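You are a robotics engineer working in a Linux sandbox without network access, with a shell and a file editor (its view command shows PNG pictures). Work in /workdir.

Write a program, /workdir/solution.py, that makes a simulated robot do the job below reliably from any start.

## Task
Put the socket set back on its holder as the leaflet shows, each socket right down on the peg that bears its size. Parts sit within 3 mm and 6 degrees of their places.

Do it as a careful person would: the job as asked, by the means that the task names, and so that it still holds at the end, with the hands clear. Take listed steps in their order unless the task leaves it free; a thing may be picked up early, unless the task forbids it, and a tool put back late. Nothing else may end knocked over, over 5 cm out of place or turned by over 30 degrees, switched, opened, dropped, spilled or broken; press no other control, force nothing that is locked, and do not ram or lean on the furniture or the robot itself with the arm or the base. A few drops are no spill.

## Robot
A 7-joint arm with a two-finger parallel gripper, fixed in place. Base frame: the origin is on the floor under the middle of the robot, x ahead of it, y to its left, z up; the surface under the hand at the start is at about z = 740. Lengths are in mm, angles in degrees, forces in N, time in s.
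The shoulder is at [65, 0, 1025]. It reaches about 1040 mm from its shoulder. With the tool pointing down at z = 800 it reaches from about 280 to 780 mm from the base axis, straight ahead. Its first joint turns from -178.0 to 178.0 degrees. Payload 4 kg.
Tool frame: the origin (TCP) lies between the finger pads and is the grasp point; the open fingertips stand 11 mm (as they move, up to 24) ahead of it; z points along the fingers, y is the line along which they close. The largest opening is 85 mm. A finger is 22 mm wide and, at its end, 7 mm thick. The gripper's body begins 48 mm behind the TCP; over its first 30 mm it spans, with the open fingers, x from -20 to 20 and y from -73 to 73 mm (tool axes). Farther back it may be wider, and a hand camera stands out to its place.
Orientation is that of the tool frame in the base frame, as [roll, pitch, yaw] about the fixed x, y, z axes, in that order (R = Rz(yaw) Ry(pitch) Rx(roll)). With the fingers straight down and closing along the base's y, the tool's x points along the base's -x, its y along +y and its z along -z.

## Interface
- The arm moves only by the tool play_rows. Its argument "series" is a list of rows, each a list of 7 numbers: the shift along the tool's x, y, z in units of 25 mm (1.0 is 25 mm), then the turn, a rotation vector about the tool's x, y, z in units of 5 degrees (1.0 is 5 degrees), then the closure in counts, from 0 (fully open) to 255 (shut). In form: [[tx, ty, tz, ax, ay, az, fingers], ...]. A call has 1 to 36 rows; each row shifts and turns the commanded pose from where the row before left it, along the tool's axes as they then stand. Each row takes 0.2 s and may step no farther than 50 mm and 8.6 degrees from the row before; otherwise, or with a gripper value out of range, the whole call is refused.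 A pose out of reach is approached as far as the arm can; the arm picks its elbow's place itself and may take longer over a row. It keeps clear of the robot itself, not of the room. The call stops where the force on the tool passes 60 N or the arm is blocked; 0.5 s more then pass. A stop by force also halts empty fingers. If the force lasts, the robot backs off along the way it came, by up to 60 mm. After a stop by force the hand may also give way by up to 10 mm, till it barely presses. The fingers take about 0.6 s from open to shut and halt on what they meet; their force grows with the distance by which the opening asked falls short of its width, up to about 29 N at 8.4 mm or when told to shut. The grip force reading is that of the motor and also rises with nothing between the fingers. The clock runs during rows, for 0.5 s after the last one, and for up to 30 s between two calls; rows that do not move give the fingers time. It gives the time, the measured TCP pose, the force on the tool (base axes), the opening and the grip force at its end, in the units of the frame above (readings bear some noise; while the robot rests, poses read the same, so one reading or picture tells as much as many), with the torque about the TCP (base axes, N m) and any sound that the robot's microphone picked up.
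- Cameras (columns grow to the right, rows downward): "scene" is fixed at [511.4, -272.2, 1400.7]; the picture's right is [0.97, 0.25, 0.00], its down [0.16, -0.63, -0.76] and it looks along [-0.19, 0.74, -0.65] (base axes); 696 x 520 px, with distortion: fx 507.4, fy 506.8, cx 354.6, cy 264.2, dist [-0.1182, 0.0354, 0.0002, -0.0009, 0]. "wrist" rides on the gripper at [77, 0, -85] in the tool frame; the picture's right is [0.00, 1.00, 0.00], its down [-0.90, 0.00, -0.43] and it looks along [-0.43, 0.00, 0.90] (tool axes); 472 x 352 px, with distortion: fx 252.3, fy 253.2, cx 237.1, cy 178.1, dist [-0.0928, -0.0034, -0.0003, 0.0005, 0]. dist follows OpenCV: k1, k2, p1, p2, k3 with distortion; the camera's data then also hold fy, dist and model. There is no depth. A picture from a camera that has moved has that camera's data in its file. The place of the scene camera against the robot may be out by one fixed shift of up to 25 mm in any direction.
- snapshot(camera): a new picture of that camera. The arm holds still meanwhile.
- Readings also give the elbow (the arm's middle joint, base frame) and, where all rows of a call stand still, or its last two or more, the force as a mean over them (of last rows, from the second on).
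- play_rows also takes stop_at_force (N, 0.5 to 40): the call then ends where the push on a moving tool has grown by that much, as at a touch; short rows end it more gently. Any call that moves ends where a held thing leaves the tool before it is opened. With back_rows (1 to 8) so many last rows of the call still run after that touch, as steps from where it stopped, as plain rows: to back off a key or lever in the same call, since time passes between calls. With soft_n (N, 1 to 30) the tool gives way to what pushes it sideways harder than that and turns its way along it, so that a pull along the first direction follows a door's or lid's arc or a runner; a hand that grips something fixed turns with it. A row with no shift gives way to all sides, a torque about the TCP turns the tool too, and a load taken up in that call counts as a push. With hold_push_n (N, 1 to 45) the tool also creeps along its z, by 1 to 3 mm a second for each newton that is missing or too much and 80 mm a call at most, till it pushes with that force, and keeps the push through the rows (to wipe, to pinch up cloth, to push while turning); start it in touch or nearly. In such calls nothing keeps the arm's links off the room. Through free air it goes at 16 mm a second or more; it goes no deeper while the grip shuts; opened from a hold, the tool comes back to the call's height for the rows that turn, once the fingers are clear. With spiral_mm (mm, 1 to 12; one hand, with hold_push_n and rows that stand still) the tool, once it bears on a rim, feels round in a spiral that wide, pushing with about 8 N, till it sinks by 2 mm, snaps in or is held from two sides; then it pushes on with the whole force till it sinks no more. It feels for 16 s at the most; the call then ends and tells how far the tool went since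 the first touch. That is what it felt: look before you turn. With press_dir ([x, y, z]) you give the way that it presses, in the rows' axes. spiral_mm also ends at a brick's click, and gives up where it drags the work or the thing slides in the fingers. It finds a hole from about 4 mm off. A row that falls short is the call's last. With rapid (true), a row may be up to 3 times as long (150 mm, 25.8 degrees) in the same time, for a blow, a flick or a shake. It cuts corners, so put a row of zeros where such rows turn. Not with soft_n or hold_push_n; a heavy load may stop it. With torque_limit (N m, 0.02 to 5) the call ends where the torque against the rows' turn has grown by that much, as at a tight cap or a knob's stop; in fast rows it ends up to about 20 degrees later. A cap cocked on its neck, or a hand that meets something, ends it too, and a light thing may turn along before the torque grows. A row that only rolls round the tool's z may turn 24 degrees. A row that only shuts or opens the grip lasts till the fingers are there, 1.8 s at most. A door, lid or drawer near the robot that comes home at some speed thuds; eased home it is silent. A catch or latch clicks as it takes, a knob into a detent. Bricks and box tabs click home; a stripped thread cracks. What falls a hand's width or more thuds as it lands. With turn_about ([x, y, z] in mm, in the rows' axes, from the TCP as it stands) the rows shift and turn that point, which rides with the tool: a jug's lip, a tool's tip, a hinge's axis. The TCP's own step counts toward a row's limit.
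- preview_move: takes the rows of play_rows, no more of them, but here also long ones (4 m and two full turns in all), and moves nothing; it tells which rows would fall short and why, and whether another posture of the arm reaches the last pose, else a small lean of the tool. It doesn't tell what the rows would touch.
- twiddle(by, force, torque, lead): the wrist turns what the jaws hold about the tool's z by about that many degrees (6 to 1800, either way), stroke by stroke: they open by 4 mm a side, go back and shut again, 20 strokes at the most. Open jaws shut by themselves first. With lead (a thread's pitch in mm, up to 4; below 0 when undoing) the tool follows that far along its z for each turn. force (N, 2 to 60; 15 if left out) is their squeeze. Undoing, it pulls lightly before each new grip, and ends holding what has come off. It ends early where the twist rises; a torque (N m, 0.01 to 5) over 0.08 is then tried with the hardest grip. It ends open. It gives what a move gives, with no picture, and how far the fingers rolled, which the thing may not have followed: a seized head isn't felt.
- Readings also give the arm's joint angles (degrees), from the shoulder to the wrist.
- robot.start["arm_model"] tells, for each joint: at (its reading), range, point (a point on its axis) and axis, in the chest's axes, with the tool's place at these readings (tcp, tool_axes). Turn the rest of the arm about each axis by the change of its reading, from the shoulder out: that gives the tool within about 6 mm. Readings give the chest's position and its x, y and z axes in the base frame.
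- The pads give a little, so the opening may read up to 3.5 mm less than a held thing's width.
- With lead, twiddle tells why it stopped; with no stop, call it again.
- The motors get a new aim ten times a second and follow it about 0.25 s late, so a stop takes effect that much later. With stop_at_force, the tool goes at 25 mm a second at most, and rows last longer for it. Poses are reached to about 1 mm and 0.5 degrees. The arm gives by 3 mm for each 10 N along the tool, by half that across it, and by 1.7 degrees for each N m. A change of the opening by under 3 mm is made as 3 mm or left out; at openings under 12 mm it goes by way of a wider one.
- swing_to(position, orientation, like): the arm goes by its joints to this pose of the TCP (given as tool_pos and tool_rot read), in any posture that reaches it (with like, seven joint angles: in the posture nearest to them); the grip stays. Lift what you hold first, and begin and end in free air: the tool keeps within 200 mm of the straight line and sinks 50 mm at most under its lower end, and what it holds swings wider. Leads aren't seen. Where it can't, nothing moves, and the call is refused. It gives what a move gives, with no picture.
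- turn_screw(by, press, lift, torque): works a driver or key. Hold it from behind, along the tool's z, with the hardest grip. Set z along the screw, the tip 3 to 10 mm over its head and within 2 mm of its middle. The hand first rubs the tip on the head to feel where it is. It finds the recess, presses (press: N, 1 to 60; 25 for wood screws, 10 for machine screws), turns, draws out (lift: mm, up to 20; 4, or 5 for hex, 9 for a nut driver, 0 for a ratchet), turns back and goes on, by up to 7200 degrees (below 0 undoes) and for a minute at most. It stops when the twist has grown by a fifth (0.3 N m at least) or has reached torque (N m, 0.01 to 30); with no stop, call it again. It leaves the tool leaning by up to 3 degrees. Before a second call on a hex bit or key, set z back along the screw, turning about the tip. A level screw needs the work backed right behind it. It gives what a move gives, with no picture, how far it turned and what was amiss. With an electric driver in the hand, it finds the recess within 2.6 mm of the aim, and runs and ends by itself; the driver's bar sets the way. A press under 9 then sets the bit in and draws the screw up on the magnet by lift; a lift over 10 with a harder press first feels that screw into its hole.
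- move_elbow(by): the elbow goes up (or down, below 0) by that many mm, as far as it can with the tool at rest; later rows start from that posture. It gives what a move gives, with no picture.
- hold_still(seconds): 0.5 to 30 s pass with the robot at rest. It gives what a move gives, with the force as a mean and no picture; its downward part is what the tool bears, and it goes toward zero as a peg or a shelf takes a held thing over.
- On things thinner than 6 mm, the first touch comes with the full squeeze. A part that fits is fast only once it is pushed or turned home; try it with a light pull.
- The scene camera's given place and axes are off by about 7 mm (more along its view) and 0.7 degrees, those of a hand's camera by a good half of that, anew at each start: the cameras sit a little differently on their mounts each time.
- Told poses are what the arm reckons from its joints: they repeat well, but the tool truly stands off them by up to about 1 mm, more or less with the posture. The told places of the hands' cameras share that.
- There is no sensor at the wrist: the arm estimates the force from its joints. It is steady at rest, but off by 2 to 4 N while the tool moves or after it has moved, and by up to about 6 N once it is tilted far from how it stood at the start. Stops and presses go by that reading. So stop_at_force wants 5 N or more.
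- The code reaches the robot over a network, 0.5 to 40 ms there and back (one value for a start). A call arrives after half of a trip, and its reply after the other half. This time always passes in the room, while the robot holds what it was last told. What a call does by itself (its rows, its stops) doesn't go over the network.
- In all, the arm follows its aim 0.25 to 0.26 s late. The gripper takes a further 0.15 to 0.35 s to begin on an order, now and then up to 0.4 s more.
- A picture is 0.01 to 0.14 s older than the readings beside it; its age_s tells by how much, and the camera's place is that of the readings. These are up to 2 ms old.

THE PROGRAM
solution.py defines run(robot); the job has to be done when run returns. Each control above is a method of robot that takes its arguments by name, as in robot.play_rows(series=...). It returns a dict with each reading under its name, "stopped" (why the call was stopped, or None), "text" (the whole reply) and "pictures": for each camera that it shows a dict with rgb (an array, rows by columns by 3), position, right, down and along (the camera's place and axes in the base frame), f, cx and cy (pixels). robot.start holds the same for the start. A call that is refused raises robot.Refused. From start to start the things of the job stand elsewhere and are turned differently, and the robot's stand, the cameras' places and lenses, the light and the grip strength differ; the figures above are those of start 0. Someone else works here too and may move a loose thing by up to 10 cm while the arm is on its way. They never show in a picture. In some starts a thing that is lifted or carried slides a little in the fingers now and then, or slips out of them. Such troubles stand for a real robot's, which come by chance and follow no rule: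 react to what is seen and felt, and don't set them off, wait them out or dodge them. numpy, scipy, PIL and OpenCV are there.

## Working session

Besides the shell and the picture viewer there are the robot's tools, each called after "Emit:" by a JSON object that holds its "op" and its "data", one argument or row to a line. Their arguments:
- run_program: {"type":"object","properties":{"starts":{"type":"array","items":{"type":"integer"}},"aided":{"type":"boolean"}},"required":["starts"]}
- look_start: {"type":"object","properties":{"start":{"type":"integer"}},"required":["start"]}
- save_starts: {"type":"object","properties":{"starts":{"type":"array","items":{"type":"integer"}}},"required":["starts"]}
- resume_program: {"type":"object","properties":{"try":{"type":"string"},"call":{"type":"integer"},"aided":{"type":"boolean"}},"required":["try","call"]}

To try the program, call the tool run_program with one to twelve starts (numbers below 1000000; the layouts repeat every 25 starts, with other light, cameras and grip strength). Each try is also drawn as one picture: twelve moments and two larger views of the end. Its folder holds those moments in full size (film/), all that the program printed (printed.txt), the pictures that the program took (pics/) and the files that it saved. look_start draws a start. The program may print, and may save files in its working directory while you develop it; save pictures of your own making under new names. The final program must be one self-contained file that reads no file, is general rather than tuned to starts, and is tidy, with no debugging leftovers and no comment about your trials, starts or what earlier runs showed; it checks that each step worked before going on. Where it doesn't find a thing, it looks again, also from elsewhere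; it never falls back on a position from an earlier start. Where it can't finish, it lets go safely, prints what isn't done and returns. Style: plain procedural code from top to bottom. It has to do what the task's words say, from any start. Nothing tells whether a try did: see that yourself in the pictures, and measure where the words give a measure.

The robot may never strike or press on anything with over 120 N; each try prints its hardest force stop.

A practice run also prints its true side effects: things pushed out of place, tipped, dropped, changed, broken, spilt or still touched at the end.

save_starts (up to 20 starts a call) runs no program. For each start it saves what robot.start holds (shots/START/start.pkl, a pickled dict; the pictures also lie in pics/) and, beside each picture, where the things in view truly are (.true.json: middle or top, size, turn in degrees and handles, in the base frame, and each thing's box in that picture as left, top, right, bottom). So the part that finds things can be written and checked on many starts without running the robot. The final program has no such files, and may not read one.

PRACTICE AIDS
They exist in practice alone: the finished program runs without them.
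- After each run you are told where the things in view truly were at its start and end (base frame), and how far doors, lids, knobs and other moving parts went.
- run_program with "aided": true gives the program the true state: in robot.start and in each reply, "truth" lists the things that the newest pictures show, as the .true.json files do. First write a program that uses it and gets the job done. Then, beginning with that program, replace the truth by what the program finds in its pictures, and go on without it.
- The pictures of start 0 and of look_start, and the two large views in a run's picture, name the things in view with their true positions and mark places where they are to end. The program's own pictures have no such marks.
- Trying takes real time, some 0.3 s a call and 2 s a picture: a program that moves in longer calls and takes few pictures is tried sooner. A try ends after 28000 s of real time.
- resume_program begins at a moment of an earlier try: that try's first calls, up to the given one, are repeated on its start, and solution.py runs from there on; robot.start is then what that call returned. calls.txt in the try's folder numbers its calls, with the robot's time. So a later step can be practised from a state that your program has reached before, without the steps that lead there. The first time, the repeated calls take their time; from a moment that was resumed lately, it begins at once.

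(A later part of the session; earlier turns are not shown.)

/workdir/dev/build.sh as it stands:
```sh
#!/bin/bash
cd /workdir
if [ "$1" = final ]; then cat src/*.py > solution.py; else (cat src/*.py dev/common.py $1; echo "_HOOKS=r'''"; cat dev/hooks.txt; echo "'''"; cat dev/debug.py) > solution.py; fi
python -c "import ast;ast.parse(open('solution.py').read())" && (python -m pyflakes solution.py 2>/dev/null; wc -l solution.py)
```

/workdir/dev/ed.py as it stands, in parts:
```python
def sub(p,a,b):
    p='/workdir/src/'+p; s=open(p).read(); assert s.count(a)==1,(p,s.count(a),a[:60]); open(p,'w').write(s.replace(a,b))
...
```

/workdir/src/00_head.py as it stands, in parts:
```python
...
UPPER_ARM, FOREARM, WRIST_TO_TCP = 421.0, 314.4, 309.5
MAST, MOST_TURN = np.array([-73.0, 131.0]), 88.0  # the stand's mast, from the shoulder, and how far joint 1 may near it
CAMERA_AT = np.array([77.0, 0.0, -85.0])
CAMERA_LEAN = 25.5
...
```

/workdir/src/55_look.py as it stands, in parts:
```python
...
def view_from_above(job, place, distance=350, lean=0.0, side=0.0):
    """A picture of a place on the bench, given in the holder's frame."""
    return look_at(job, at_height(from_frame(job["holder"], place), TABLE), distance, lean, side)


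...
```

```bash
cd /workdir && cat src/70_place.py src/90_run.py; cat dev/common.py dev/hooks.txt dev/debug.py dev/show.sh dev/ed.py
```

```text
# ---------------------------------------------------------------- setting things down

def lower_onto(job, goal):
    """Brings the held thing down on the bench at a goal. Tells whether it came all the way down."""
    if not carry(job, goal, 14):
        return False
    tool = composed(goal, inverse(job["grip"]))
    move(job, raised(tool, 5), step=5, stop_at_force=8)
    return bear_down(job, tool, 5, beyond=5) < 4.5


def set_down(job, purpose):
    """Stands or lays the held thing on a free spot of the bench, or else puts it back where it was taken."""
    name = job["held"]
    _, free = best_goal(job, name, job["grip"], job["width"], purpose, job["spots"])
    placed_well = free is not None and lower_onto(job, free)
    if job["held"] and not placed_well:
        back_off(job, 25)
        if not lower_onto(job, composed(job["tried"][-1], job["grip"])) and job["held"]:
            move(job, raised(job["aim"], TABLE - job["aim"][0][2]), step=12, stop_at_force=7)
    if job["held"] and kept(job):
        job["places"][name] = composed(tool_pose(job), job["grip"])
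        let_go(job, job["width"] + 14)
        if not placed_well:
            take_stock(job)


def push_home(job, name):
    """Presses a part right down on its peg with the fingertips. Tells whether its top then is as low as it should."""
    pose, obstacles = job["places"][name], posts(job, name)
    opening = PARTS[name]["width"] - 16 if PARTS[name]["drive"] > 16 else SHUT
    options = []
    for turn, tilt in itertools.product(range(-90, 91, 15), (0, 5, 10)):
        rotation = hand(yaw_and_tilt(job["aim"][1])[0] + turn, tilt)
        tool = top_of(name, pose) - rotation[:, 2] * tip_ahead(opening) + 11 * heading(tilt)[1] * UP, rotation
        options.append((pose_cost(job, tool, (opening,), obstacles) + abs(turn) / 30 + tilt, tool))
    cost, tool = min(options, key=lambda option: option[0])
    high = np.inf
    if cost < np.inf and travel(job, raised(tool, 22), opening) and move(job, raised(tool, 8), step=8):
        for force, steer in ((24, 0.6), (32, 0.0), (40, 0.0)):
            high = bear_down(job, tool, force, steer=steer)
            if high < 0.7:
                break
    back_off(job, 40)
    return -2 < high < 1.2


def put_on_peg(job, name):
    """Works the held part onto its peg and pushes it home. Tells whether it sits right.

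    The square in a socket can lie in three ways under its hexagon, so the other two are tried when it won't go on.
    """
    seen = seen_in_hand(job)
    for turn, force in ((0, 15), (60, 15), (60, 15), (60, 22)) if is_socket(name) else ((0, 15), (0, 22)):
        job["grip"] = composed(job["grip"], (0 * UP, rot_z(turn)))
        _, goal = best_goal(job, name, job["grip"], job["width"], "home")
        if goal is None:
            continue
        if not carry(job, goal, PEG_HEIGHT + 12) or abs(seen_in_hand(job) - seen) > 2.5:
            return False
        tool = composed(goal, inverse(job["grip"]))
        move(job, raised(tool, PEG_HEIGHT + 2), step=10)
        left = bear_down(job, tool, force, goal[0])
        if not kept(job):
            return False
        if left < 6:
            job["places"][name] = goal
            let_go(job, job["width"] + 7)
            return push_home(job, name)
        back_off(job, 20)
    return False


def put_in_cradle(job, name):
    """Lays the held tool in its cradle, and lets go of it if it goes right down."""
    goal = home(job, name)
    if carry(job, goal, CRADLE_HEIGHT + 12):
        tool = composed(goal, inverse(job["grip"]))
        move(job, raised(tool, CRADLE_HEIGHT + 2), step=10)
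        left = bear_down(job, tool, 8)
        if kept(job) and left < 4:
            job["places"][name] = goal
            let_go(job, job["width"] + 7)


# ---------------------------------------------------------------- the job

def purposes(name, pose):
    """What may be done next with a thing, best first."""
    if name in TOOLS:
        return "home", "lie"
    if stands(name, pose):
        return ("home", "stand") if pose[1][2, 2] > 0 else ("lie",)
    return "stand", "lie"


def sits_right(job, name):
    """Tells whether a thing that has just been measured is in its place; a part on its peg is pressed to make sure."""
    pose, goal = job["places"][name], home(job, name)
    off = pose[0] - goal[0]
    if name in TOOLS:
        return np.linalg.norm(off) < 2.4 and np.trace(pose[1].T @ goal[1]) > 2.997
    if pose[1][2, 2] < 0.9 or np.hypot(*off[:2]) > 2.5 or off[2] > 6.5:
        return False
    job["places"][name] = goal
    if push_home(job, name):
        return True
    job["places"][name] = pose
    return False


def put_back(job, name):
    """Brings a thing to its place, by way of a free spot where it has to be turned up or taken anew."""
    for _ in range(12):
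        if not inspect(job, name):
            return False
        if sits_right(job, name):
            return True
        plans = ((purpose, plan_grasp(job, name, purpose)) for purpose in purposes(name, job["places"][name]))
        purpose, plan = next(((purpose, plan) for purpose, plan in plans if plan), (None, None))
        if plan is None:
            return False
        if not take(job, name, *plan):
            continue
        if purpose == "home":
            if name in TOOLS:
                put_in_cradle(job, name)
            elif put_on_peg(job, name):
                return True
            purpose = "lie" if name in TOOLS else "stand"
        if job["held"]:
            set_down(job, purpose)
    return False


def check_holder(job):
    """Looks over the holder, and counts what no longer shows in its place as not done."""
    views = [view_from_above(job, place, 300) for place in ((30, -150), (30, 0), (150, 0), (270, 0), (270, -150), (150, -110))]
    job["done"] = {name for name in job["done"] if still_there(job, views, name)}


def run(robot):
    job = dict(robot=robot, reading=robot.start, opening=OPEN, mount=np.zeros(6), places={}, clutter=[], done=set(),
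               held=None, tried=[], scans=0)
    job["aim"] = tool_pose(job)
    if survey(job):
        for _ in range(3):
            for name in ORDER:
                if name not in job["done"] and put_back(job, name):
                    job["done"].add(name)
            check_holder(job)
            if len(job["done"]) == len(ORDER):
                print("The socket set is back on its holder.")
                return
    else:
        print("The holder could not be found.")
    print("Not done:", ", ".join(name for name in ORDER if name not in job["done"]))
WORDS={'fourteen':14,'eighteen':18,'twenty-one':21,'twenty-four':24,'twenty-seven':27,'thirty-two':32}
def my_name(n):
    w=n.split()
    if w[0] in('deep','short'): return f'{w[0]} {WORDS[w[1]]} socket'
    return {'tall socket extension':'125 mm extension','low socket extension':'75 mm extension','spark plug socket':'plug socket','drive adaptor':'adaptor','blue ratchet':'ratchet','red spinner':'spinner'}.get(n,n)
def _pp(n,p): return f"{_f(middle_of(n,p),0)} axis {bearing(long_axis(n,p)):.0f}/{np.degrees(np.arcsin(long_axis(n,p)[2].clip(-1,1))):.0f}"
_wrap('survey',lambda j,a,k,r:f"{r} holder {_f(j['holder'],2)} mount {_f(j['mount'],2)} missing {[n for n in ORDER if n not in j['places']]}")
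def _fm(job,views,fallen):
    miss=[n for n in ORDER if n not in job['places']]; _fm0(job,views,fallen)
    if fallen:
        for n in miss: log('  FIND',n,_pp(n,job['places'][n]) if n in job['places'] else 'NONE','true',_tr(n))
_fm0,find_missing=find_missing,_fm
_wrap('measure',lambda j,a,k,r:f"{a[0]} {len(r[0])} views "+('NONE' if r[1] is None else _pp(a[0],r[1])+' '+_err(a[0],r[1])))
_wrap('measure_lying',lambda j,a,k,r:f"{a[0]} off home {_f(into_frame(j['holder'],r[1][0])-TOOLS[a[0]]['home'])} z {r[1][0][2]:.1f} yaw {wrap(bearing(r[1][1][:,0])-j['holder'][2]):.1f}" if a[0] in TOOLS and r[1] else None)
_wrap('plan_grasp',lambda j,a,k,r:a[1]+' '+('NONE' if r is None else f"tilt {yaw_and_tilt(r[0][1])[1]:.0f} q {_f(posture(r[0])[3:],0)} width {r[1]} open {r[2]} gap {clearance(j,placed(hand_points(round(r[2])),r[0]),posts(j,a[0])):.1f}"))
_wrap('take',lambda j,a,k,r:f"{r} opening {j['reading']['opening']} q {_f(j['reading']['joint angles'],0)}")
_wrap('seen_in_hand',lambda j,a,k,r:f"{r:.1f} "+_err(j['held'],composed(tool_pose(j),j['grip'])))
_wrap('bear_down',lambda j,a,k,r:f"{a[1]} left {r:.1f} xy {_f((tool_pose(j)[0]-a[0][0])[:2])} tilt {yaw_and_tilt(a[0][1])[1]:.0f} {'held' if j['held'] else 'tips'}")
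_wrap('push_home',lambda j,a,k,r:(snapshot(j),f"{a[0]} {r} "+_err(a[0],j['places'][a[0]]))[1])
_wrap('set_down',lambda j,a,k,r:f"{a[0]} q {_f(j['reading']['joint angles'],0)}")
_wrap('put_back',lambda j,a,k,r:f"{a[0]} {r}\n")
_wrap('swing',lambda j,a,k,r:None if r and abs(j['reading']['joint angles']-a[1]).max()<12 else f"SWING {r} like {_f(a[1],0)} q {_f(j['reading']['joint angles'],0)}")
_wrap('travel',lambda j,a,k,r:None if r else f"TRAVEL FAILED goal {_f(posture(a[0]),0)} q {_f(j['reading']['joint angles'],0)}")
_wrap('take_stock',lambda j,a,k,r:'done')
_wrap('check_holder',lambda j,a,k,r:f"not done {[n for n in ORDER if n not in j['done']]}")

# ---- development logging (not part of the final program)
import time as _time, pickle as _pickle
_LOG=open('log.txt','w'); _T={}; _J={}; _N=[0,0]; _META=[]; _ALL={}
def log(*a):
    j=_J.get('job'); print(f"[{_N[0]}|{j['reading']['t'] if j else 0:.0f}]",*a,file=_LOG,flush=True)
def _f(x,n=1): return np.round(np.asarray(x,float),n).tolist()
class _Robot:
    def __init__(s,r): s.r=r; s.start=r.start; s.Refused=r.Refused
    def __getattr__(s,k):
        f=getattr(s.r,k)
        def g(**kw):
            r=f(**kw); _N[0]+=1; j=_J.get('job')
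            if k=='snapshot':
                _N[1]+=1; _T.clear(); _T.update({my_name(t['name']):t for t in r.get('truth') or []}); _ALL.update(_T)
                if j and kw['camera']=='wrist':
                    _META.append(dict(call=_N[0],truth=dict(_T),cam={a:b for a,b in r['pictures']['wrist'].items() if a!='rgb'},reading={a:b for a,b in j['reading'].items() if a not in('pictures','truth')},held=j['held'],grip=j.get('grip'),places=dict(j['places']),done=set(j['done'])))
            elif r.get('stopped') or 'sound' in r['text'].lower() or 'heard' in r['text'].lower(): log('  CALL',k,len(kw.get('series',[])),r.get('stopped'),_f(r['ft_force']),'at',_f(r['tool_pos'],0),'open',r['opening'],[l for l in r['text'].split('\n') if 'sound' in l.lower() or 'heard' in l.lower()])
            return r
        return g
def _true(name):
    t=_T.get(name)
    return t and (np.array(t['centre']),t['yaw'],t['tilt'])
def _mid(name,pose): return pose[0]+pose[1][:,2]*(PARTS[name]['height']/2 if name in PARTS else {'ratchet':18,'spinner':13}[name])
def _err(name,pose):
    t=_true(name)
    if not t: return ''
    return f"true-est {_f(t[0]-_mid(name,pose))} yaw {wrap(t[1]-bearing(pose[1][:,0]),90):.0f} tilt {t[2]}"
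def _wrap(fn,after):
    if fn not in globals(): return
    orig=globals()[fn]
    def g(job,*a,**k):
        _J['job']=job; t=_time.time(); r=orig(job,*a,**k)
        try: m=after(job,a,k,r)
        except Exception as e: m=f'logerr {e!r}'
        if m is not None: log(fn,m)
        return r
    globals()[fn]=g
def _rel(job,g,g0):
    n=job['held']; p=grip_points(n)[0][0]; return f"d {_f(placed(p,g)-placed(p,g0))} r {_f(Rotation.from_matrix(g[1]@g0[1].T).as_rotvec(degrees=True))}"
def _tr(n): t=_ALL.get(n); return t and (t['centre'],t['yaw'],t['tilt'])
exec(_HOOKS)
_run=run
def run(robot):
    try: _run(_Robot(robot))
    finally:
        j=_J.get('job')
        if j: _pickle.dump(dict(meta=_META,job={k:v for k,v in j.items() if k not in('robot','reading')}),open('meta.pkl','wb'))
#!/bin/bash
# compact log
grep -v "seen_in_hand\|^$\|bear_down [12][45] left -\?0\|put_back.*True" $1/log.txt | sed 's/\.0\([], ]\)/\1/g; s/ socket//g; s/ mm extension/ext/g; s/, /,/g; s/the commanded pose is now the measured one//; s/plan_grasp/plan/; s/true-est/err/' | cut -c1-${2:-150}
def sub(p,a,b):
    p='/workdir/src/'+p; s=open(p).read(); assert s.count(a)==1,(p,s.count(a),a[:60]); open(p,'w').write(s.replace(a,b))
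def cut(p,start,end,new):
    p='/workdir/src/'+p; s=open(p).read(); i=s.index(start); j=s.index(end,i) if end else len(s); open(p,'w').write(s[:i]+new+s[j:])
```

```bash
cd /workdir && python - <<'E'
exec(open('dev/ed.py').read())
sub('90_run.py','''    views = [view_from_above(job, place, 300) for place in ((30, -150), (30, 0), (150, 0), (270, 0), (270, -150), (150, -110))]
''','''    views = [view_from_above(job, place, 300)
             for place in ((30, -150), (30, 0), (150, 0), (270, 0), (270, -150), (150, -110))]
''')
sub('00_head.py','''MAST, MOST_TURN = np.array([-73.0, 131.0]), 88.0  # the stand's mast, from the shoulder, and how far joint 1 may near it
''','''MAST = np.array([-73.0, 131.0])  # the stand's mast, from the shoulder
MOST_TURN = 88.0  # how far the first joint may turn towards the mast
''')
E
dev/build.sh; awk 'length>120{print FILENAME": "FNR}' src/*.py
```

```text
1797 solution.py
```

Emit:
{"op": "run_program", "data": {
  "starts": [1,6,7,8,4,0],
  "aided": true
}}

```text
start 1: the program ran to its end; ended at 3564 s after 2367 calls; force stops 0; side effects: none; picture: runs/022_start1/film.png
truly, at the start (base frame, mm): deep fourteen socket middle [523.0, 298.0, 773.0], turned 144.0 degrees; short fourteen socket middle [603.0, 340.0, 759.0], turned -113.0 degrees; deep eighteen socket middle [96.0, 591.0, 773.0], turned -126.0 degrees; short eighteen socket middle [501.0, 351.0, 759.0], turned 87.0 degrees; deep twenty-one socket middle [535.0, 389.0, 773.0], turned 137.0 degrees; short twenty-one socket middle [456.0, 286.0, 759.0], turned -176.0 degrees; deep twenty-four socket middle [113.0, 666.0, 773.0], turned 153.0 degrees; short twenty-four socket middle [217.0, 722.0, 759.0], turned -18.0 degrees; deep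 twenty-seven socket middle [283.0, 685.0, 773.0], turned -82.0 degrees; short twenty-seven socket middle [378.0, 143.0, 759.0], turned 40.0 degrees; deep thirty-two socket middle [308.0, 195.0, 773.0], turned -65.0 degrees; short thirty-two socket middle [-24.0, 644.0, 759.0], turned 18.0 degrees; tall socket extension middle [180.0, 589.0, 803.0], turned -81.0 degrees; low socket extension middle [483.0, 121.0, 778.0], turned 151.0 degrees; spark plug socket middle [173.0, 786.0, 772.0], turned -16.0 degrees; drive adaptor middle [68.0, 485.0, 760.0], turned -71.0 degrees
truly, at the end (base frame, mm): deep fourteen socket middle [327.0, 579.0, 785.0], turned -45.0 degrees; short fourteen socket middle [280.0, 532.0, 771.0], turned -44.0 degrees; deep eighteen socket middle [352.0, 553.0, 785.0], turned -45.0 degrees; short eighteen socket middle [306.0, 506.0, 771.0], turned -135.0 degrees; deep twenty-one socket middle [381.0, 524.0, 785.0], turned -133.0 degrees; short twenty-one socket middle [334.0, 477.0, 771.0], turned -45.0 degrees; deep twenty-four socket middle [413.0, 493.0, 785.0], turned -45.0 degrees; short twenty-four socket middle [366.0, 446.0, 771.0], turned -43.0 degrees; deep twenty-seven socket middle [447.0, 458.0, 785.0], turned -44.0 degrees; short twenty-seven socket middle [400.0, 411.0, 771.0], turned 46.0 degrees; deep thirty-two socket middle [485.0, 421.0, 785.0], turned 46.0 degrees; short thirty-two socket middle [438.0, 374.0, 771.0], turned -45.0 degrees; tall socket extension middle [276.0, 629.0, 815.0], turned -47.0 degrees; low socket extension middle [302.0, 603.0, 790.0], turned -46.0 degrees; spark plug socket middle [229.0, 583.0, 784.0], turned 46.0 degrees; drive adaptor middle [255.0, 557.0, 772.0], turned 137.0 degrees
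The socket set is back on its holder.

start 6: the program ran to its end; ended at 2377 s after 1692 calls; force stops 0; side effects: none; picture: runs/022_start6/film.png
truly, at the start (base frame, mm): deep fourteen socket middle [540.0, 167.0, 773.0], turned 172.0 degrees; short fourteen socket middle [655.0, 360.0, 759.0], turned -45.0 degrees; deep eighteen socket middle [117.0, 502.0, 773.0], turned -142.0 degrees; short eighteen socket middle [555.0, 307.0, 759.0], turned 161.0 degrees; deep twenty-one socket middle [601.0, 388.0, 773.0], turned 96.0 degrees; short twenty-one socket middle [309.0, 241.0, 759.0], turned 69.0 degrees; deep twenty-four socket middle [141.0, 456.0, 773.0], turned -48.0 degrees; short twenty-four socket middle [310.0, 685.0, 759.0], turned -34.0 degrees; deep twenty-seven socket middle [257.0, 652.0, 773.0], turned 34.0 degrees; short twenty-seven socket middle [603.0, 270.0, 759.0], turned -111.0 degrees; deep thirty-two socket middle [419.0, 191.0, 773.0], turned -154.0 degrees; short thirty-two socket middle [-35.0, 619.0, 759.0], turned 50.0 degrees; tall socket extension middle [162.0, 611.0, 803.0], turned -82.0 degrees; low socket extension middle [757.0, 314.0, 778.0], turned 137.0 degrees; spark plug socket middle [198.0, 707.0, 772.0], turned -37.0 degrees; drive adaptor middle [128.0, 770.0, 760.0], turned 162.0 degrees
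truly, at the end (base frame, mm): deep fourteen socket middle [398.0, 579.0, 785.0], turned -45.0 degrees; short fourteen socket middle [351.0, 532.0, 771.0], turned 136.0 degrees; deep eighteen socket middle [424.0, 553.0, 785.0], turned 135.0 degrees; short eighteen socket middle [377.0, 506.0, 771.0], turned 135.0 degrees; deep twenty-one socket middle [452.0, 524.0, 785.0], turned -136.0 degrees; short twenty-one socket middle [405.0, 477.0, 771.0], turned 45.0 degrees; deep twenty-four socket middle [484.0, 493.0, 785.0], turned 136.0 degrees; short twenty-four socket middle [437.0, 446.0, 771.0], turned -43.0 degrees; deep twenty-seven socket middle [518.0, 458.0, 785.0], turned 136.0 degrees; short twenty-seven socket middle [471.0, 412.0, 771.0], turned -133.0 degrees; deep thirty-two socket middle [556.0, 420.0, 785.0], turned 135.0 degrees; short thirty-two socket middle [509.0, 374.0, 771.0], turned -45.0 degrees; tall socket extension middle [346.0, 629.0, 815.0], turned 43.0 degrees; low socket extension middle [372.0, 603.0, 790.0], turned 136.0 degrees; spark plug socket middle [300.0, 583.0, 784.0], turned -42.0 degrees; drive adaptor middle [326.0, 557.0, 772.0], turned 135.0 degrees
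The socket set is back on its holder.

start 7: the program ran to its end; ended at 4538 s after 3139 calls; force stops 0; side effects: none; picture: runs/022_start7/film.png
truly, at the start (base frame, mm): deep fourteen socket middle [705.0, 276.0, 773.0], turned -50.0 degrees; short fourteen socket middle [586.0, 336.0, 759.0], turned 54.0 degrees; deep eighteen socket middle [94.0, 627.0, 773.0], turned 102.0 degrees; short eighteen socket middle [535.0, 305.0, 759.0], turned -107.0 degrees; deep twenty-one socket middle [674.0, 340.0, 773.0], turned 147.0 degrees; short twenty-one socket middle [515.0, 242.0, 759.0], turned -176.0 degrees; deep twenty-four socket middle [128.0, 713.0, 773.0], turned 130.0 degrees; short twenty-four socket middle [316.0, 802.0, 759.0], turned 54.0 degrees; deep twenty-seven socket middle [246.0, 612.0, 773.0], turned 174.0 degrees; short twenty-seven socket middle [597.0, 202.0, 759.0], turned 173.0 degrees; deep thirty-two socket middle [489.0, 147.0, 773.0], turned -10.0 degrees; short thirty-two socket middle [7.0, 574.0, 759.0], turned -167.0 degrees; tall socket extension middle [145.0, 502.0, 803.0], turned -107.0 degrees; low socket extension middle [412.0, 235.0, 778.0], turned 0.0 degrees; spark plug socket middle [144.0, 580.0, 772.0], turned 123.0 degrees; drive adaptor middle [61.0, 735.0, 760.0], turned -61.0 degrees
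truly, at the end (base frame, mm): deep fourteen socket middle [398.0, 579.0, 785.0], turned 135.0 degrees; short fourteen socket middle [443.0, 498.0, 763.0], turned 54.0 degrees; deep eighteen socket middle [424.0, 553.0, 785.0], turned 135.0 degrees; short eighteen socket middle [377.0, 506.0, 771.0], turned 135.0 degrees; deep twenty-one socket middle [452.0, 524.0, 785.0], turned -45.0 degrees; short twenty-one socket middle [405.0, 477.0, 771.0], turned -135.0 degrees; deep twenty-four socket middle [484.0, 493.0, 785.0], turned -134.0 degrees; short twenty-four socket middle [437.0, 446.0, 771.0], turned 136.0 degrees; deep twenty-seven socket middle [518.0, 458.0, 785.0], turned -134.0 degrees; short twenty-seven socket middle [471.0, 411.0, 771.0], turned 135.0 degrees; deep thirty-two socket middle [556.0, 420.0, 785.0], turned -43.0 degrees; short thirty-two socket middle [509.0, 373.0, 771.0], turned 135.0 degrees; tall socket extension middle [347.0, 629.0, 815.0], turned 138.0 degrees; low socket extension middle [373.0, 603.0, 790.0], turned -132.0 degrees; spark plug socket middle [300.0, 583.0, 784.0], turned -46.0 degrees; drive adaptor middle [327.0, 556.0, 772.0], turned 135.0 degrees
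Not done: short 14 socket

start 8: the program ran to its end; ended at 3356 s after 2303 calls; force stops 0; side effects: none; picture: runs/022_start8/film.png
truly, at the start (base frame, mm): deep fourteen socket middle [589.0, 355.0, 773.0], turned 120.0 degrees; short fourteen socket middle [537.0, 280.0, 759.0], turned -5.0 degrees; deep eighteen socket middle [117.0, 479.0, 773.0], turned 3.0 degrees; short eighteen socket middle [453.0, 276.0, 759.0], turned -99.0 degrees; deep twenty-one socket middle [529.0, 388.0, 773.0], turned -144.0 degrees; short twenty-one socket middle [368.0, 236.0, 759.0], turned 148.0 degrees; deep twenty-four socket middle [125.0, 682.0, 773.0], turned -123.0 degrees; short twenty-four socket middle [239.0, 726.0, 759.0], turned 76.0 degrees; deep twenty-seven socket middle [175.0, 592.0, 773.0], turned -40.0 degrees; short twenty-seven socket middle [483.0, 182.0, 759.0], turned -152.0 degrees; deep thirty-two socket middle [364.0, 151.0, 773.0], turned 47.0 degrees; short thirty-two socket middle [36.0, 587.0, 759.0], turned -105.0 degrees; tall socket extension middle [103.0, 555.0, 803.0], turned -88.0 degrees; low socket extension middle [559.0, 200.0, 778.0], turned 82.0 degrees; spark plug socket middle [60.0, 708.0, 772.0], turned 150.0 degrees; drive adaptor middle [228.0, 650.0, 760.0], turned -50.0 degrees
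truly, at the end (base frame, mm): deep fourteen socket middle [327.0, 579.0, 785.0], turned -134.0 degrees; short fourteen socket middle [280.0, 532.0, 771.0], turned 134.0 degrees; deep eighteen socket middle [353.0, 553.0, 785.0], turned 47.0 degrees; short eighteen socket middle [306.0, 506.0, 771.0], turned -45.0 degrees; deep twenty-one socket middle [381.0, 524.0, 785.0], turned -44.0 degrees; short twenty-one socket middle [335.0, 477.0, 771.0], turned 133.0 degrees; deep twenty-four socket middle [413.0, 492.0, 785.0], turned 137.0 degrees; short twenty-four socket middle [203.0, 1069.0, 757.0], turned 91.0 degrees; deep twenty-seven socket middle [447.0, 458.0, 785.0], turned 135.0 degrees; short twenty-seven socket middle [400.0, 412.0, 771.0], turned -132.0 degrees; deep thirty-two socket middle [485.0, 420.0, 785.0], turned -44.0 degrees; short thirty-two socket middle [438.0, 374.0, 771.0], turned -133.0 degrees; tall socket extension middle [276.0, 629.0, 815.0], turned -43.0 degrees; low socket extension middle [302.0, 603.0, 790.0], turned 134.0 degrees; spark plug socket middle [229.0, 583.0, 784.0], turned 138.0 degrees; drive adaptor middle [255.0, 556.0, 772.0], turned -48.0 degrees
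Not done: short 24 socket

start 4: the program ran to its end; ended at 1305 s after 1043 calls; force stops 0; side effects: none; picture: runs/022_start4/film.png
truly, at the start (base frame, mm): deep fourteen socket middle [554.0, 198.0, 773.0], turned -170.0 degrees; short fourteen socket middle [750.0, 325.0, 759.0], turned 87.0 degrees; deep eighteen socket middle [184.0, 385.0, 773.0], turned -44.0 degrees; short eighteen socket middle [674.0, 320.0, 759.0], turned -88.0 degrees; deep twenty-one socket middle [624.0, 441.0, 773.0], turned -33.0 degrees; short twenty-one socket middle [439.0, 230.0, 759.0], turned -84.0 degrees; deep twenty-four socket middle [122.0, 589.0, 773.0], turned -41.0 degrees; short twenty-four socket middle [323.0, 667.0, 759.0], turned -156.0 degrees; deep twenty-seven socket middle [290.0, 584.0, 773.0], turned -104.0 degrees; short twenty-seven socket middle [599.0, 274.0, 759.0], turned -141.0 degrees; deep thirty-two socket middle [514.0, 75.0, 773.0], turned -115.0 degrees; short thirty-two socket middle [155.0, 491.0, 759.0], turned -102.0 degrees; tall socket extension middle [223.0, 513.0, 803.0], turned -86.0 degrees; low socket extension middle [468.0, 169.0, 778.0], turned 44.0 degrees; spark plug socket middle [246.0, 676.0, 772.0], turned 33.0 degrees; drive adaptor middle [425.0, 616.0, 760.0], turned 57.0 degrees
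truly, at the end (base frame, mm): deep fourteen socket middle [433.0, 543.0, 785.0], turned -43.0 degrees; short fourteen socket middle [386.0, 497.0, 771.0], turned 45.0 degrees; deep eighteen socket middle [459.0, 517.0, 785.0], turned 45.0 degrees; short eighteen socket middle [412.0, 471.0, 771.0], turned 48.0 degrees; deep twenty-one socket middle [487.0, 489.0, 785.0], turned -44.0 degrees; short twenty-one socket middle [441.0, 442.0, 771.0], turned -133.0 degrees; deep twenty-four socket middle [519.0, 457.0, 785.0], turned 135.0 degrees; short twenty-four socket middle [472.0, 410.0, 771.0], turned -134.0 degrees; deep twenty-seven socket middle [553.0, 423.0, 785.0], turned 134.0 degrees; short twenty-seven socket middle [506.0, 376.0, 771.0], turned -133.0 degrees; deep thirty-two socket middle [591.0, 385.0, 785.0], turned 136.0 degrees; short thirty-two socket middle [544.0, 338.0, 771.0], turned 135.0 degrees; tall socket extension middle [381.0, 594.0, 815.0], turned -46.0 degrees; low socket extension middle [408.0, 568.0, 790.0], turned 133.0 degrees; spark plug socket middle [335.0, 548.0, 784.0], turned 45.0 degrees; drive adaptor middle [361.0, 522.0, 772.0], turned 134.0 degrees
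The socket set is back on its holder.

start 0: the program ran to its end; ended at 1664 s after 1297 calls; force stops 0; side effects: none; picture: runs/022_start0/film.png
truly, at the start (base frame, mm): deep fourteen socket middle [645.0, 275.0, 773.0], turned -45.0 degrees; short fourteen socket middle [543.0, 344.0, 759.0], turned 42.0 degrees; deep eighteen socket middle [99.0, 502.0, 773.0], turned -107.0 degrees; short eighteen socket middle [549.0, 237.0, 759.0], turned 78.0 degrees; deep twenty-one socket middle [602.0, 441.0, 773.0], turned -127.0 degrees; short twenty-one socket middle [428.0, 215.0, 759.0], turned -10.0 degrees; deep twenty-four socket middle [66.0, 555.0, 773.0], turned 64.0 degrees; short twenty-four socket middle [247.0, 645.0, 759.0], turned 38.0 degrees; deep twenty-seven socket middle [187.0, 610.0, 773.0], turned 78.0 degrees; short twenty-seven socket middle [579.0, 123.0, 759.0], turned -61.0 degrees; deep thirty-two socket middle [466.0, 81.0, 773.0], turned 135.0 degrees; short thirty-two socket middle [18.0, 504.0, 759.0], turned 126.0 degrees; tall socket extension middle [144.0, 572.0, 803.0], turned -67.0 degrees; low socket extension middle [358.0, 170.0, 778.0], turned 16.0 degrees; spark plug socket middle [93.0, 700.0, 772.0], turned -151.0 degrees; drive adaptor middle [330.0, 698.0, 760.0], turned 13.0 degrees
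truly, at the end (base frame, mm): deep fourteen socket middle [362.0, 543.0, 785.0], turned 135.0 degrees; short fourteen socket middle [315.0, 497.0, 771.0], turned 45.0 degrees; deep eighteen socket middle [388.0, 517.0, 785.0], turned -134.0 degrees; short eighteen socket middle [341.0, 471.0, 771.0], turned 135.0 degrees; deep twenty-one socket middle [417.0, 488.0, 785.0], turned 138.0 degrees; short twenty-one socket middle [370.0, 442.0, 771.0], turned 134.0 degrees; deep twenty-four socket middle [448.0, 457.0, 785.0], turned -45.0 degrees; short twenty-four socket middle [401.0, 410.0, 771.0], turned 136.0 degrees; deep twenty-seven socket middle [483.0, 423.0, 785.0], turned -45.0 degrees; short twenty-seven socket middle [436.0, 376.0, 771.0], turned 46.0 degrees; deep thirty-two socket middle [520.0, 385.0, 785.0], turned -44.0 degrees; short thirty-two socket middle [474.0, 338.0, 771.0], turned 45.0 degrees; tall socket extension middle [311.0, 594.0, 815.0], turned -45.0 degrees; low socket extension middle [337.0, 568.0, 790.0], turned 45.0 degrees; spark plug socket middle [265.0, 548.0, 784.0], turned -134.0 degrees; drive adaptor middle [291.0, 521.0, 772.0], turned -46.0 degrees
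The socket set is back on its holder.
```

```bash
cd /workdir && dev/show.sh runs/022_start7 | grep -v "^\[[0-9|]*\] \(take True\|push_home.*True\)" | cut -c1-170 | awk 'NR<=400' | grep -n "" | sed -n '1,140p' | cut -d: -f2-
```

```text
[64|110] survey True holder [346.18,630.43,-44.99] mount [2.13,0.45,6,0.08,0.1,0.03] missing []
[72|145] measure 75ext 3 views [412,235,778] axis 0/90 err [0.1,0.1,0.5] yaw 4 tilt 0
[74|148] plan home tilt 0 q [110,0,34,-38] width 16 open 30 gap 17.7
[95|178] bear_down 5 left 7.1 xy [1.5,0.9] tilt 0 held
[102|188] bear_down 5 left 7.3 xy [0.3,0.1] tilt -0 held
[103|188]   CALL play_rows 6 stopped in row 1: the force on the tool changed by as much as was asked; the commanded pose now lies on the row's line,as
[154|265] take_stock done
[154|265] set_down stand q [26,5,2,121,28,40,-65]
[163|279] measure 75ext 3 views [411,234,785] axis 0/90 err [-0.8,1.3,-6.6] yaw -0 tilt 0
[167|287] plan home tilt 0 q [110,0,35,-15] width 16 open 30 gap 18.9
[177|301]   CALL swing_to 0 the held thing left the tool;  [1,-0.8,0.2] at [448,424,946] open 0 ['heard: thud,thud']
[177|304] swing SWING False like [48,41,-0,65,0,74,-5] q [46,41,-2,66,1,74,-6]
[177|304] travel TRAVEL FAILED goal [63,63,0,41,-0,76,5] q [46,41,-2,66,1,74,-6]
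[239|392]   FIND 75ext [347,425,763] axis 138/-6 true ([347,426,763],-107,95)
[239|392] take_stock done
[257|430] measure 75ext 4 views [347,426,761] axis 140/-5 err [-0.2,0.4,1.5] yaw 23 tilt 95
[259|433] plan stand NONE
[259|433] plan lie tilt 0 q [91,-0,43,-98] width 16 open 26 gap 3.9
[268|457]   CALL swing_to 0 the held thing left the tool;  [0.7,-1.7,0.5] at [224,493,910] open 0 ['heard: thud']
[268|459] swing SWING False like [87,37,0,79,-5,66,-57] q [70,36,-0,82,-2,63,-81]
[268|459] travel TRAVEL FAILED goal [87,47,0,86,-5,49,-55] q [70,36,-0,82,-2,63,-81]
[277|472] swing SWING False like [86,15,0,122,-0,18,0] q [62,4,-3,137,1,14,-1]
[277|472] travel TRAVEL FAILED goal [86,15,0,122,-0,18,0] q [62,4,-3,137,1,14,-1]
[323|530]   FIND 75ext [345,487,763] axis -18/-6 true ([346,487,762],-39,96)
[323|530] take_stock done
[323|530] set_down lie q [-7,4,-4,121,-28,40,66]
[345|581] measure 75ext 4 views [345,488,762] axis -23/-7 err [0.8,-0.8,-0.4] yaw -15 tilt 96
[349|590] plan stand tilt 62 q [50,-49,94,138] width 23 open 33 gap 2.7
[366|630] bear_down 5 left 0.2 xy [0.1,0.2] tilt -35 held
[368|633] set_down stand q [58,36,5,119,59,38,42]
[377|645] measure 75ext 3 views [446,211,778] axis 0/90 err [-0.2,0,0.1] yaw 5 tilt 0
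[379|648] plan home tilt 0 q [107,-0,36,-69] width 16 open 30 gap 27.6
[431|707] measure 125ext 3 views [144,501,802] axis 0/90 err [0.9,1,0.5] yaw 2 tilt 0
[433|710] plan home tilt 0 q [90,-0,51,28] width 16 open 30 gap 40.0
[473|753] bear_down 24 left -1.1 xy [0.2,0.5] tilt 5 tips
[488|776] measure deep 14 4 views [705,276,773] axis 0/90 err [0.1,0.1,0] yaw 0 tilt 0
[490|777] plan home tilt 0 q [32,0,79,-73] width 22 open 36 gap 39.0
[542|839] measure deep 18 4 views [94,627,773] axis 0/90 err [0.1,0,0] yaw 1 tilt 0
[544|841] plan home tilt 0 q [61,0,63,14] width 26 open 40 gap 30.9
[596|897] measure deep 21 4 views [674,340,773] axis 0/90 err [0.2,0.3,0] yaw 0 tilt 0
[598|898] plan home tilt 0 q [32,0,79,-77] width 30 open 44 gap 40.0
[650|962] measure deep 24 4 views [128,713,773] axis 0/90 err [-0.2,0.5,0] yaw -1 tilt 0
[652|964] plan home tilt 5 q [32,4,76,-62] width 34 open 48 gap 38.2
[707|1031] measure deep 27 4 views [246,612,773] axis 0/90 err [0.2,0.3,0] yaw -0 tilt 0
[709|1033] plan home tilt 0 q [58,-0,64,-19] width 38 open 52 gap 28.1
[764|1095] measure deep 32 4 views [489,148,773] axis 0/90 err [-0.4,-0.5,0] yaw -1 tilt 0
[766|1098] plan home tilt 0 q [104,-0,39,-21] width 44 open 58 gap 40.0
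[824|1164] measure adaptor 3 views [60,735,760] axis 0/90 err [0.7,0.4,0] yaw 0 tilt 0
[826|1167] plan home tilt 10 q [31,-9,72,65] width 23 open 37 gap 9.4
[882|1238] measure plug 4 views [144,579,772] axis 0/90 err [0.2,0.8,0] yaw 1 tilt 0
[884|1240] plan home tilt 0 q [74,0,56,78] width 23 open 37 gap 40.0
[892|1251]   CALL play_rows 4 stopped in row 4: the held thing left the tool;  [0.5,-2.3,1] at [144,579,863] open 0 []
[892|1252] travel TRAVEL FAILED goal [68,54,-0,59,0,67,-75] q [81,46,-2,70,1,63,77]
[952|1341]   FIND plug [154,622,752] axis 76/0 true ([154,622,752],167,90)
[952|1341] take_stock done
[972|1383] measure plug 4 views [153,621,752] axis 78/-0 err [0.7,0.9,0.5] yaw -1 tilt 90
[975|1389] plan stand NONE
[975|1389] plan lie tilt 0 q [61,0,59,-4] width 23 open 35 gap 4.5
[991|1415] bear_down 5 left 0.2 xy [0.3,0.9] tilt 0 held
[993|1417] set_down lie q [84,58,0,56,-0,66,-60]
[1015|1458] measure plug 4 views [128,638,752] axis 23/-0 err [0.5,0.5,-0.5] yaw -0 tilt 90
[1019|1467] plan stand tilt -20 q [32,-16,87,-50] width 23 open 33 gap 4.6
[1036|1501] bear_down 5 left 0.2 xy [0.2,0.7] tilt 70 held
[1038|1504] set_down stand q [91,72,-27,73,99,90,-140]
[1053|1530] measure plug 4 views [213,658,772] axis 0/90 err [-0.1,0.6,-0.2] yaw 0 tilt 0
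[1055|1532] plan home tilt 0 q [45,-0,72,16] width 23 open 37 gap 40.0
[1111|1596] measure short 14 4 views [585,336,759] axis 0/90 err [0.5,-0.3,0] yaw -0 tilt 0
[1113|1597] plan home tilt 0 q [64,0,59,-76] width 22 open 36 gap 13.4
[1124|1617]   CALL swing_to 0 the held thing left the tool;  [0.7,-0.7,1.7] at [395,509,871] open 0 []
[1124|1619] swing SWING False like [61,49,0,64,-0,67,66] q [56,49,0,63,-0,68,43]
[1124|1619] travel TRAVEL FAILED goal [61,53,-0,68,0,60,66] q [56,49,0,63,-0,68,43]
[1185|1710]   FIND short 14 [445,501,763] axis -36/0 true ([443,498,763],54,90)
[1185|1710] take_stock done
[1202|1743] measure short 14 4 views [444,500,763] axis -31/0 err [-0.9,-2.1,0] yaw -5 tilt 90
[1205|1749] plan stand NONE
[1205|1749] plan lie NONE
[1205|1749] put_back short 14 False
[1215|1773] measure short 18 4 views [535,305,759] axis 0/90 err [0.2,-0.1,0] yaw 0 tilt 0
[1217|1775] plan home tilt 0 q [80,0,49,78] width 26 open 40 gap 14.8
[1271|1842] measure short 21 4 views [514,242,759] axis 0/90 err [0.5,-0.2,0] yaw -1 tilt 0
[1273|1843] plan home tilt 0 q [92,0,43,22] width 30 open 44 gap 15.6
[1323|1910] measure short 24 4 views [316,802,759] axis 0/90 err [-0,-0.1,0] yaw 0 tilt 0
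[1325|1911] plan home tilt 55 q [36,68,56,-101] width 34 open 48 gap 9.8
[1380|1991] measure short 27 4 views [596,203,759] axis 0/90 err [1,-0.8,0] yaw 0 tilt 0
[1382|1993] plan home tilt 5 q [85,-1,42,11] width 38 open 52 gap 15.2
[1434|2051] measure short 32 4 views [8,574,759] axis 0/90 err [-0.5,-0.1,0] yaw -1 tilt 0
[1436|2053] plan home tilt 5 q [81,4,46,53] width 44 open 58 gap 15.7
[1494|2125] measure_lying ratchet off home [13.1,-105.2] z 740 yaw -3.3
[1494|2125] measure ratchet 3 views [287,356,752] axis -48/0 
[1497|2130] plan home tilt 0 q [110,-0,30,73] width 14 open 26 gap 6.5
[1514|2154] bear_down 8 left 5.1 xy [0.7,-0.7] tilt -0 held
[1524|2167] bear_down 5 left 0.1 xy [0.1,-0.4] tilt -0 held
[1526|2169] set_down lie q [83,49,-1,75,1,56,-1]
[1536|2185] measure_lying ratchet off home [-253.5,-78.7] z 740 yaw -51.0
[1536|2185] measure ratchet 3 views [117,563,752] axis -96/0 
[1539|2190] plan home tilt 0 q [77,-0,50,-0] width 14 open 26 gap 6.5
[1555|2210] bear_down 8 left 5.5 xy [0.5,-0.3] tilt -0 held
[1564|2222] bear_down 5 left 0.6 xy [-0.1,0] tilt -0 held
[1566|2225] set_down lie q [84,49,-1,75,1,56,-1]
[1576|2241] measure_lying ratchet off home [-253,-79.9] z 740 yaw -51.2
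[1576|2241] measure ratchet 3 views [116,562,752] axis -96/0 
[1579|2246] plan home tilt 0 q [74,-0,52,-0] width 14 open 26 gap 6.5
[1595|2266] bear_down 8 left 6.3 xy [0.5,-0.1] tilt 0 held
[1604|2278] bear_down 5 left 0.3 xy [0.2,0.6] tilt 0 held
[1606|2280] set_down lie q [83,50,-1,72,1,58,-0]
[1616|2296] measure_lying ratchet off home [-254,-78.1] z 740 yaw -51.0
[1616|2296] measure ratchet 3 views [117,563,752] axis -96/0 
[1619|2301] plan home tilt 0 q [70,0,54,-0] width 14 open 26 gap 6.5
[1634|2321] bear_down 8 left 7.8 xy [0.8,-0.2] tilt -0 held
[1643|2333] bear_down 5 left 1 xy [0.6,-0.1] tilt -0 held
[1645|2336] set_down lie q [84,52,-1,68,1,60,-1]
[1655|2351] measure_lying ratchet off home [-253.4,-78.2] z 740 yaw -51.2
[1655|2351] measure ratchet 3 views [117,563,752] axis -96/0 
[1658|2356] plan home tilt 0 q [66,-0,57,-0] width 14 open 26 gap 6.5
[1674|2377] bear_down 8 left 7.6 xy [0.9,-0.4] tilt -0 held
[1683|2390] bear_down 5 left 0.9 xy [-0,0.2] tilt -0 held
[1685|2393] set_down lie q [84,54,-1,65,0,61,0]
[1695|2408] measure_lying ratchet off home [-254.3,-78.1] z 740 yaw -50.7
[1695|2408] measure ratchet 3 views [117,564,752] axis -96/0 
[1698|2413] plan home tilt 0 q [73,-0,52,0] width 14 open 26 gap 6.5
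[1714|2434] bear_down 8 left 6.2 xy [0.3,-0.2] tilt 0 held
[1724|2446] bear_down 5 left 0.4 xy [-0,0] tilt 0 held
[1726|2449] set_down lie q [84,50,-1,72,1,57,-0]
[1736|2464] measure_lying ratchet off home [-253.8,-78.7] z 740 yaw -50.9
[1736|2464] measure ratchet 3 views [117,563,752] axis -96/0 
[1739|2469] plan home tilt 0 q [77,-0,51,-0] width 14 open 26 gap 6.5
[1756|2491] bear_down 8 left 5.3 xy [0.4,-0.5] tilt -0 held
[1767|2505] bear_down 5 left 0.2 xy [-0.2,-0.2] tilt -0 held
[1769|2508] set_down lie q [83,49,-1,75,1,56,-0]
[1779|2524] measure_lying ratchet off home [-254,-78] z 740 yaw -50.9
[1779|2524] measure ratchet 3 views [117,564,752] axis -96/0 
[1782|2528] plan home tilt 0 q [70,0,54,-0] width 14 open 26 gap 6.5
[1799|2551] bear_down 8 left 6.5 xy [0.5,-0.7] tilt 0 held
[1809|2564] bear_down 5 left 0.3 xy [0.7,-0.6] tilt 0 held
[1811|2567] set_down lie q [84,52,-1,69,1,59,-0]
[1821|2583] measure_lying ratchet off home [-253.1,-78.3] z 740 yaw -51.0
[1821|2583] measure ratchet 3 views [117,563,752] axis -96/0 
[1824|2588] plan home tilt 0 q [66,-0,56,-0] width 14 open 26 gap 6.5
[1840|2608] bear_down 8 left 7.1 xy [1.2,-0.2] tilt 0 held
[1850|2621] bear_down 5 left 0.6 xy [-0,-0] tilt 0 held
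```

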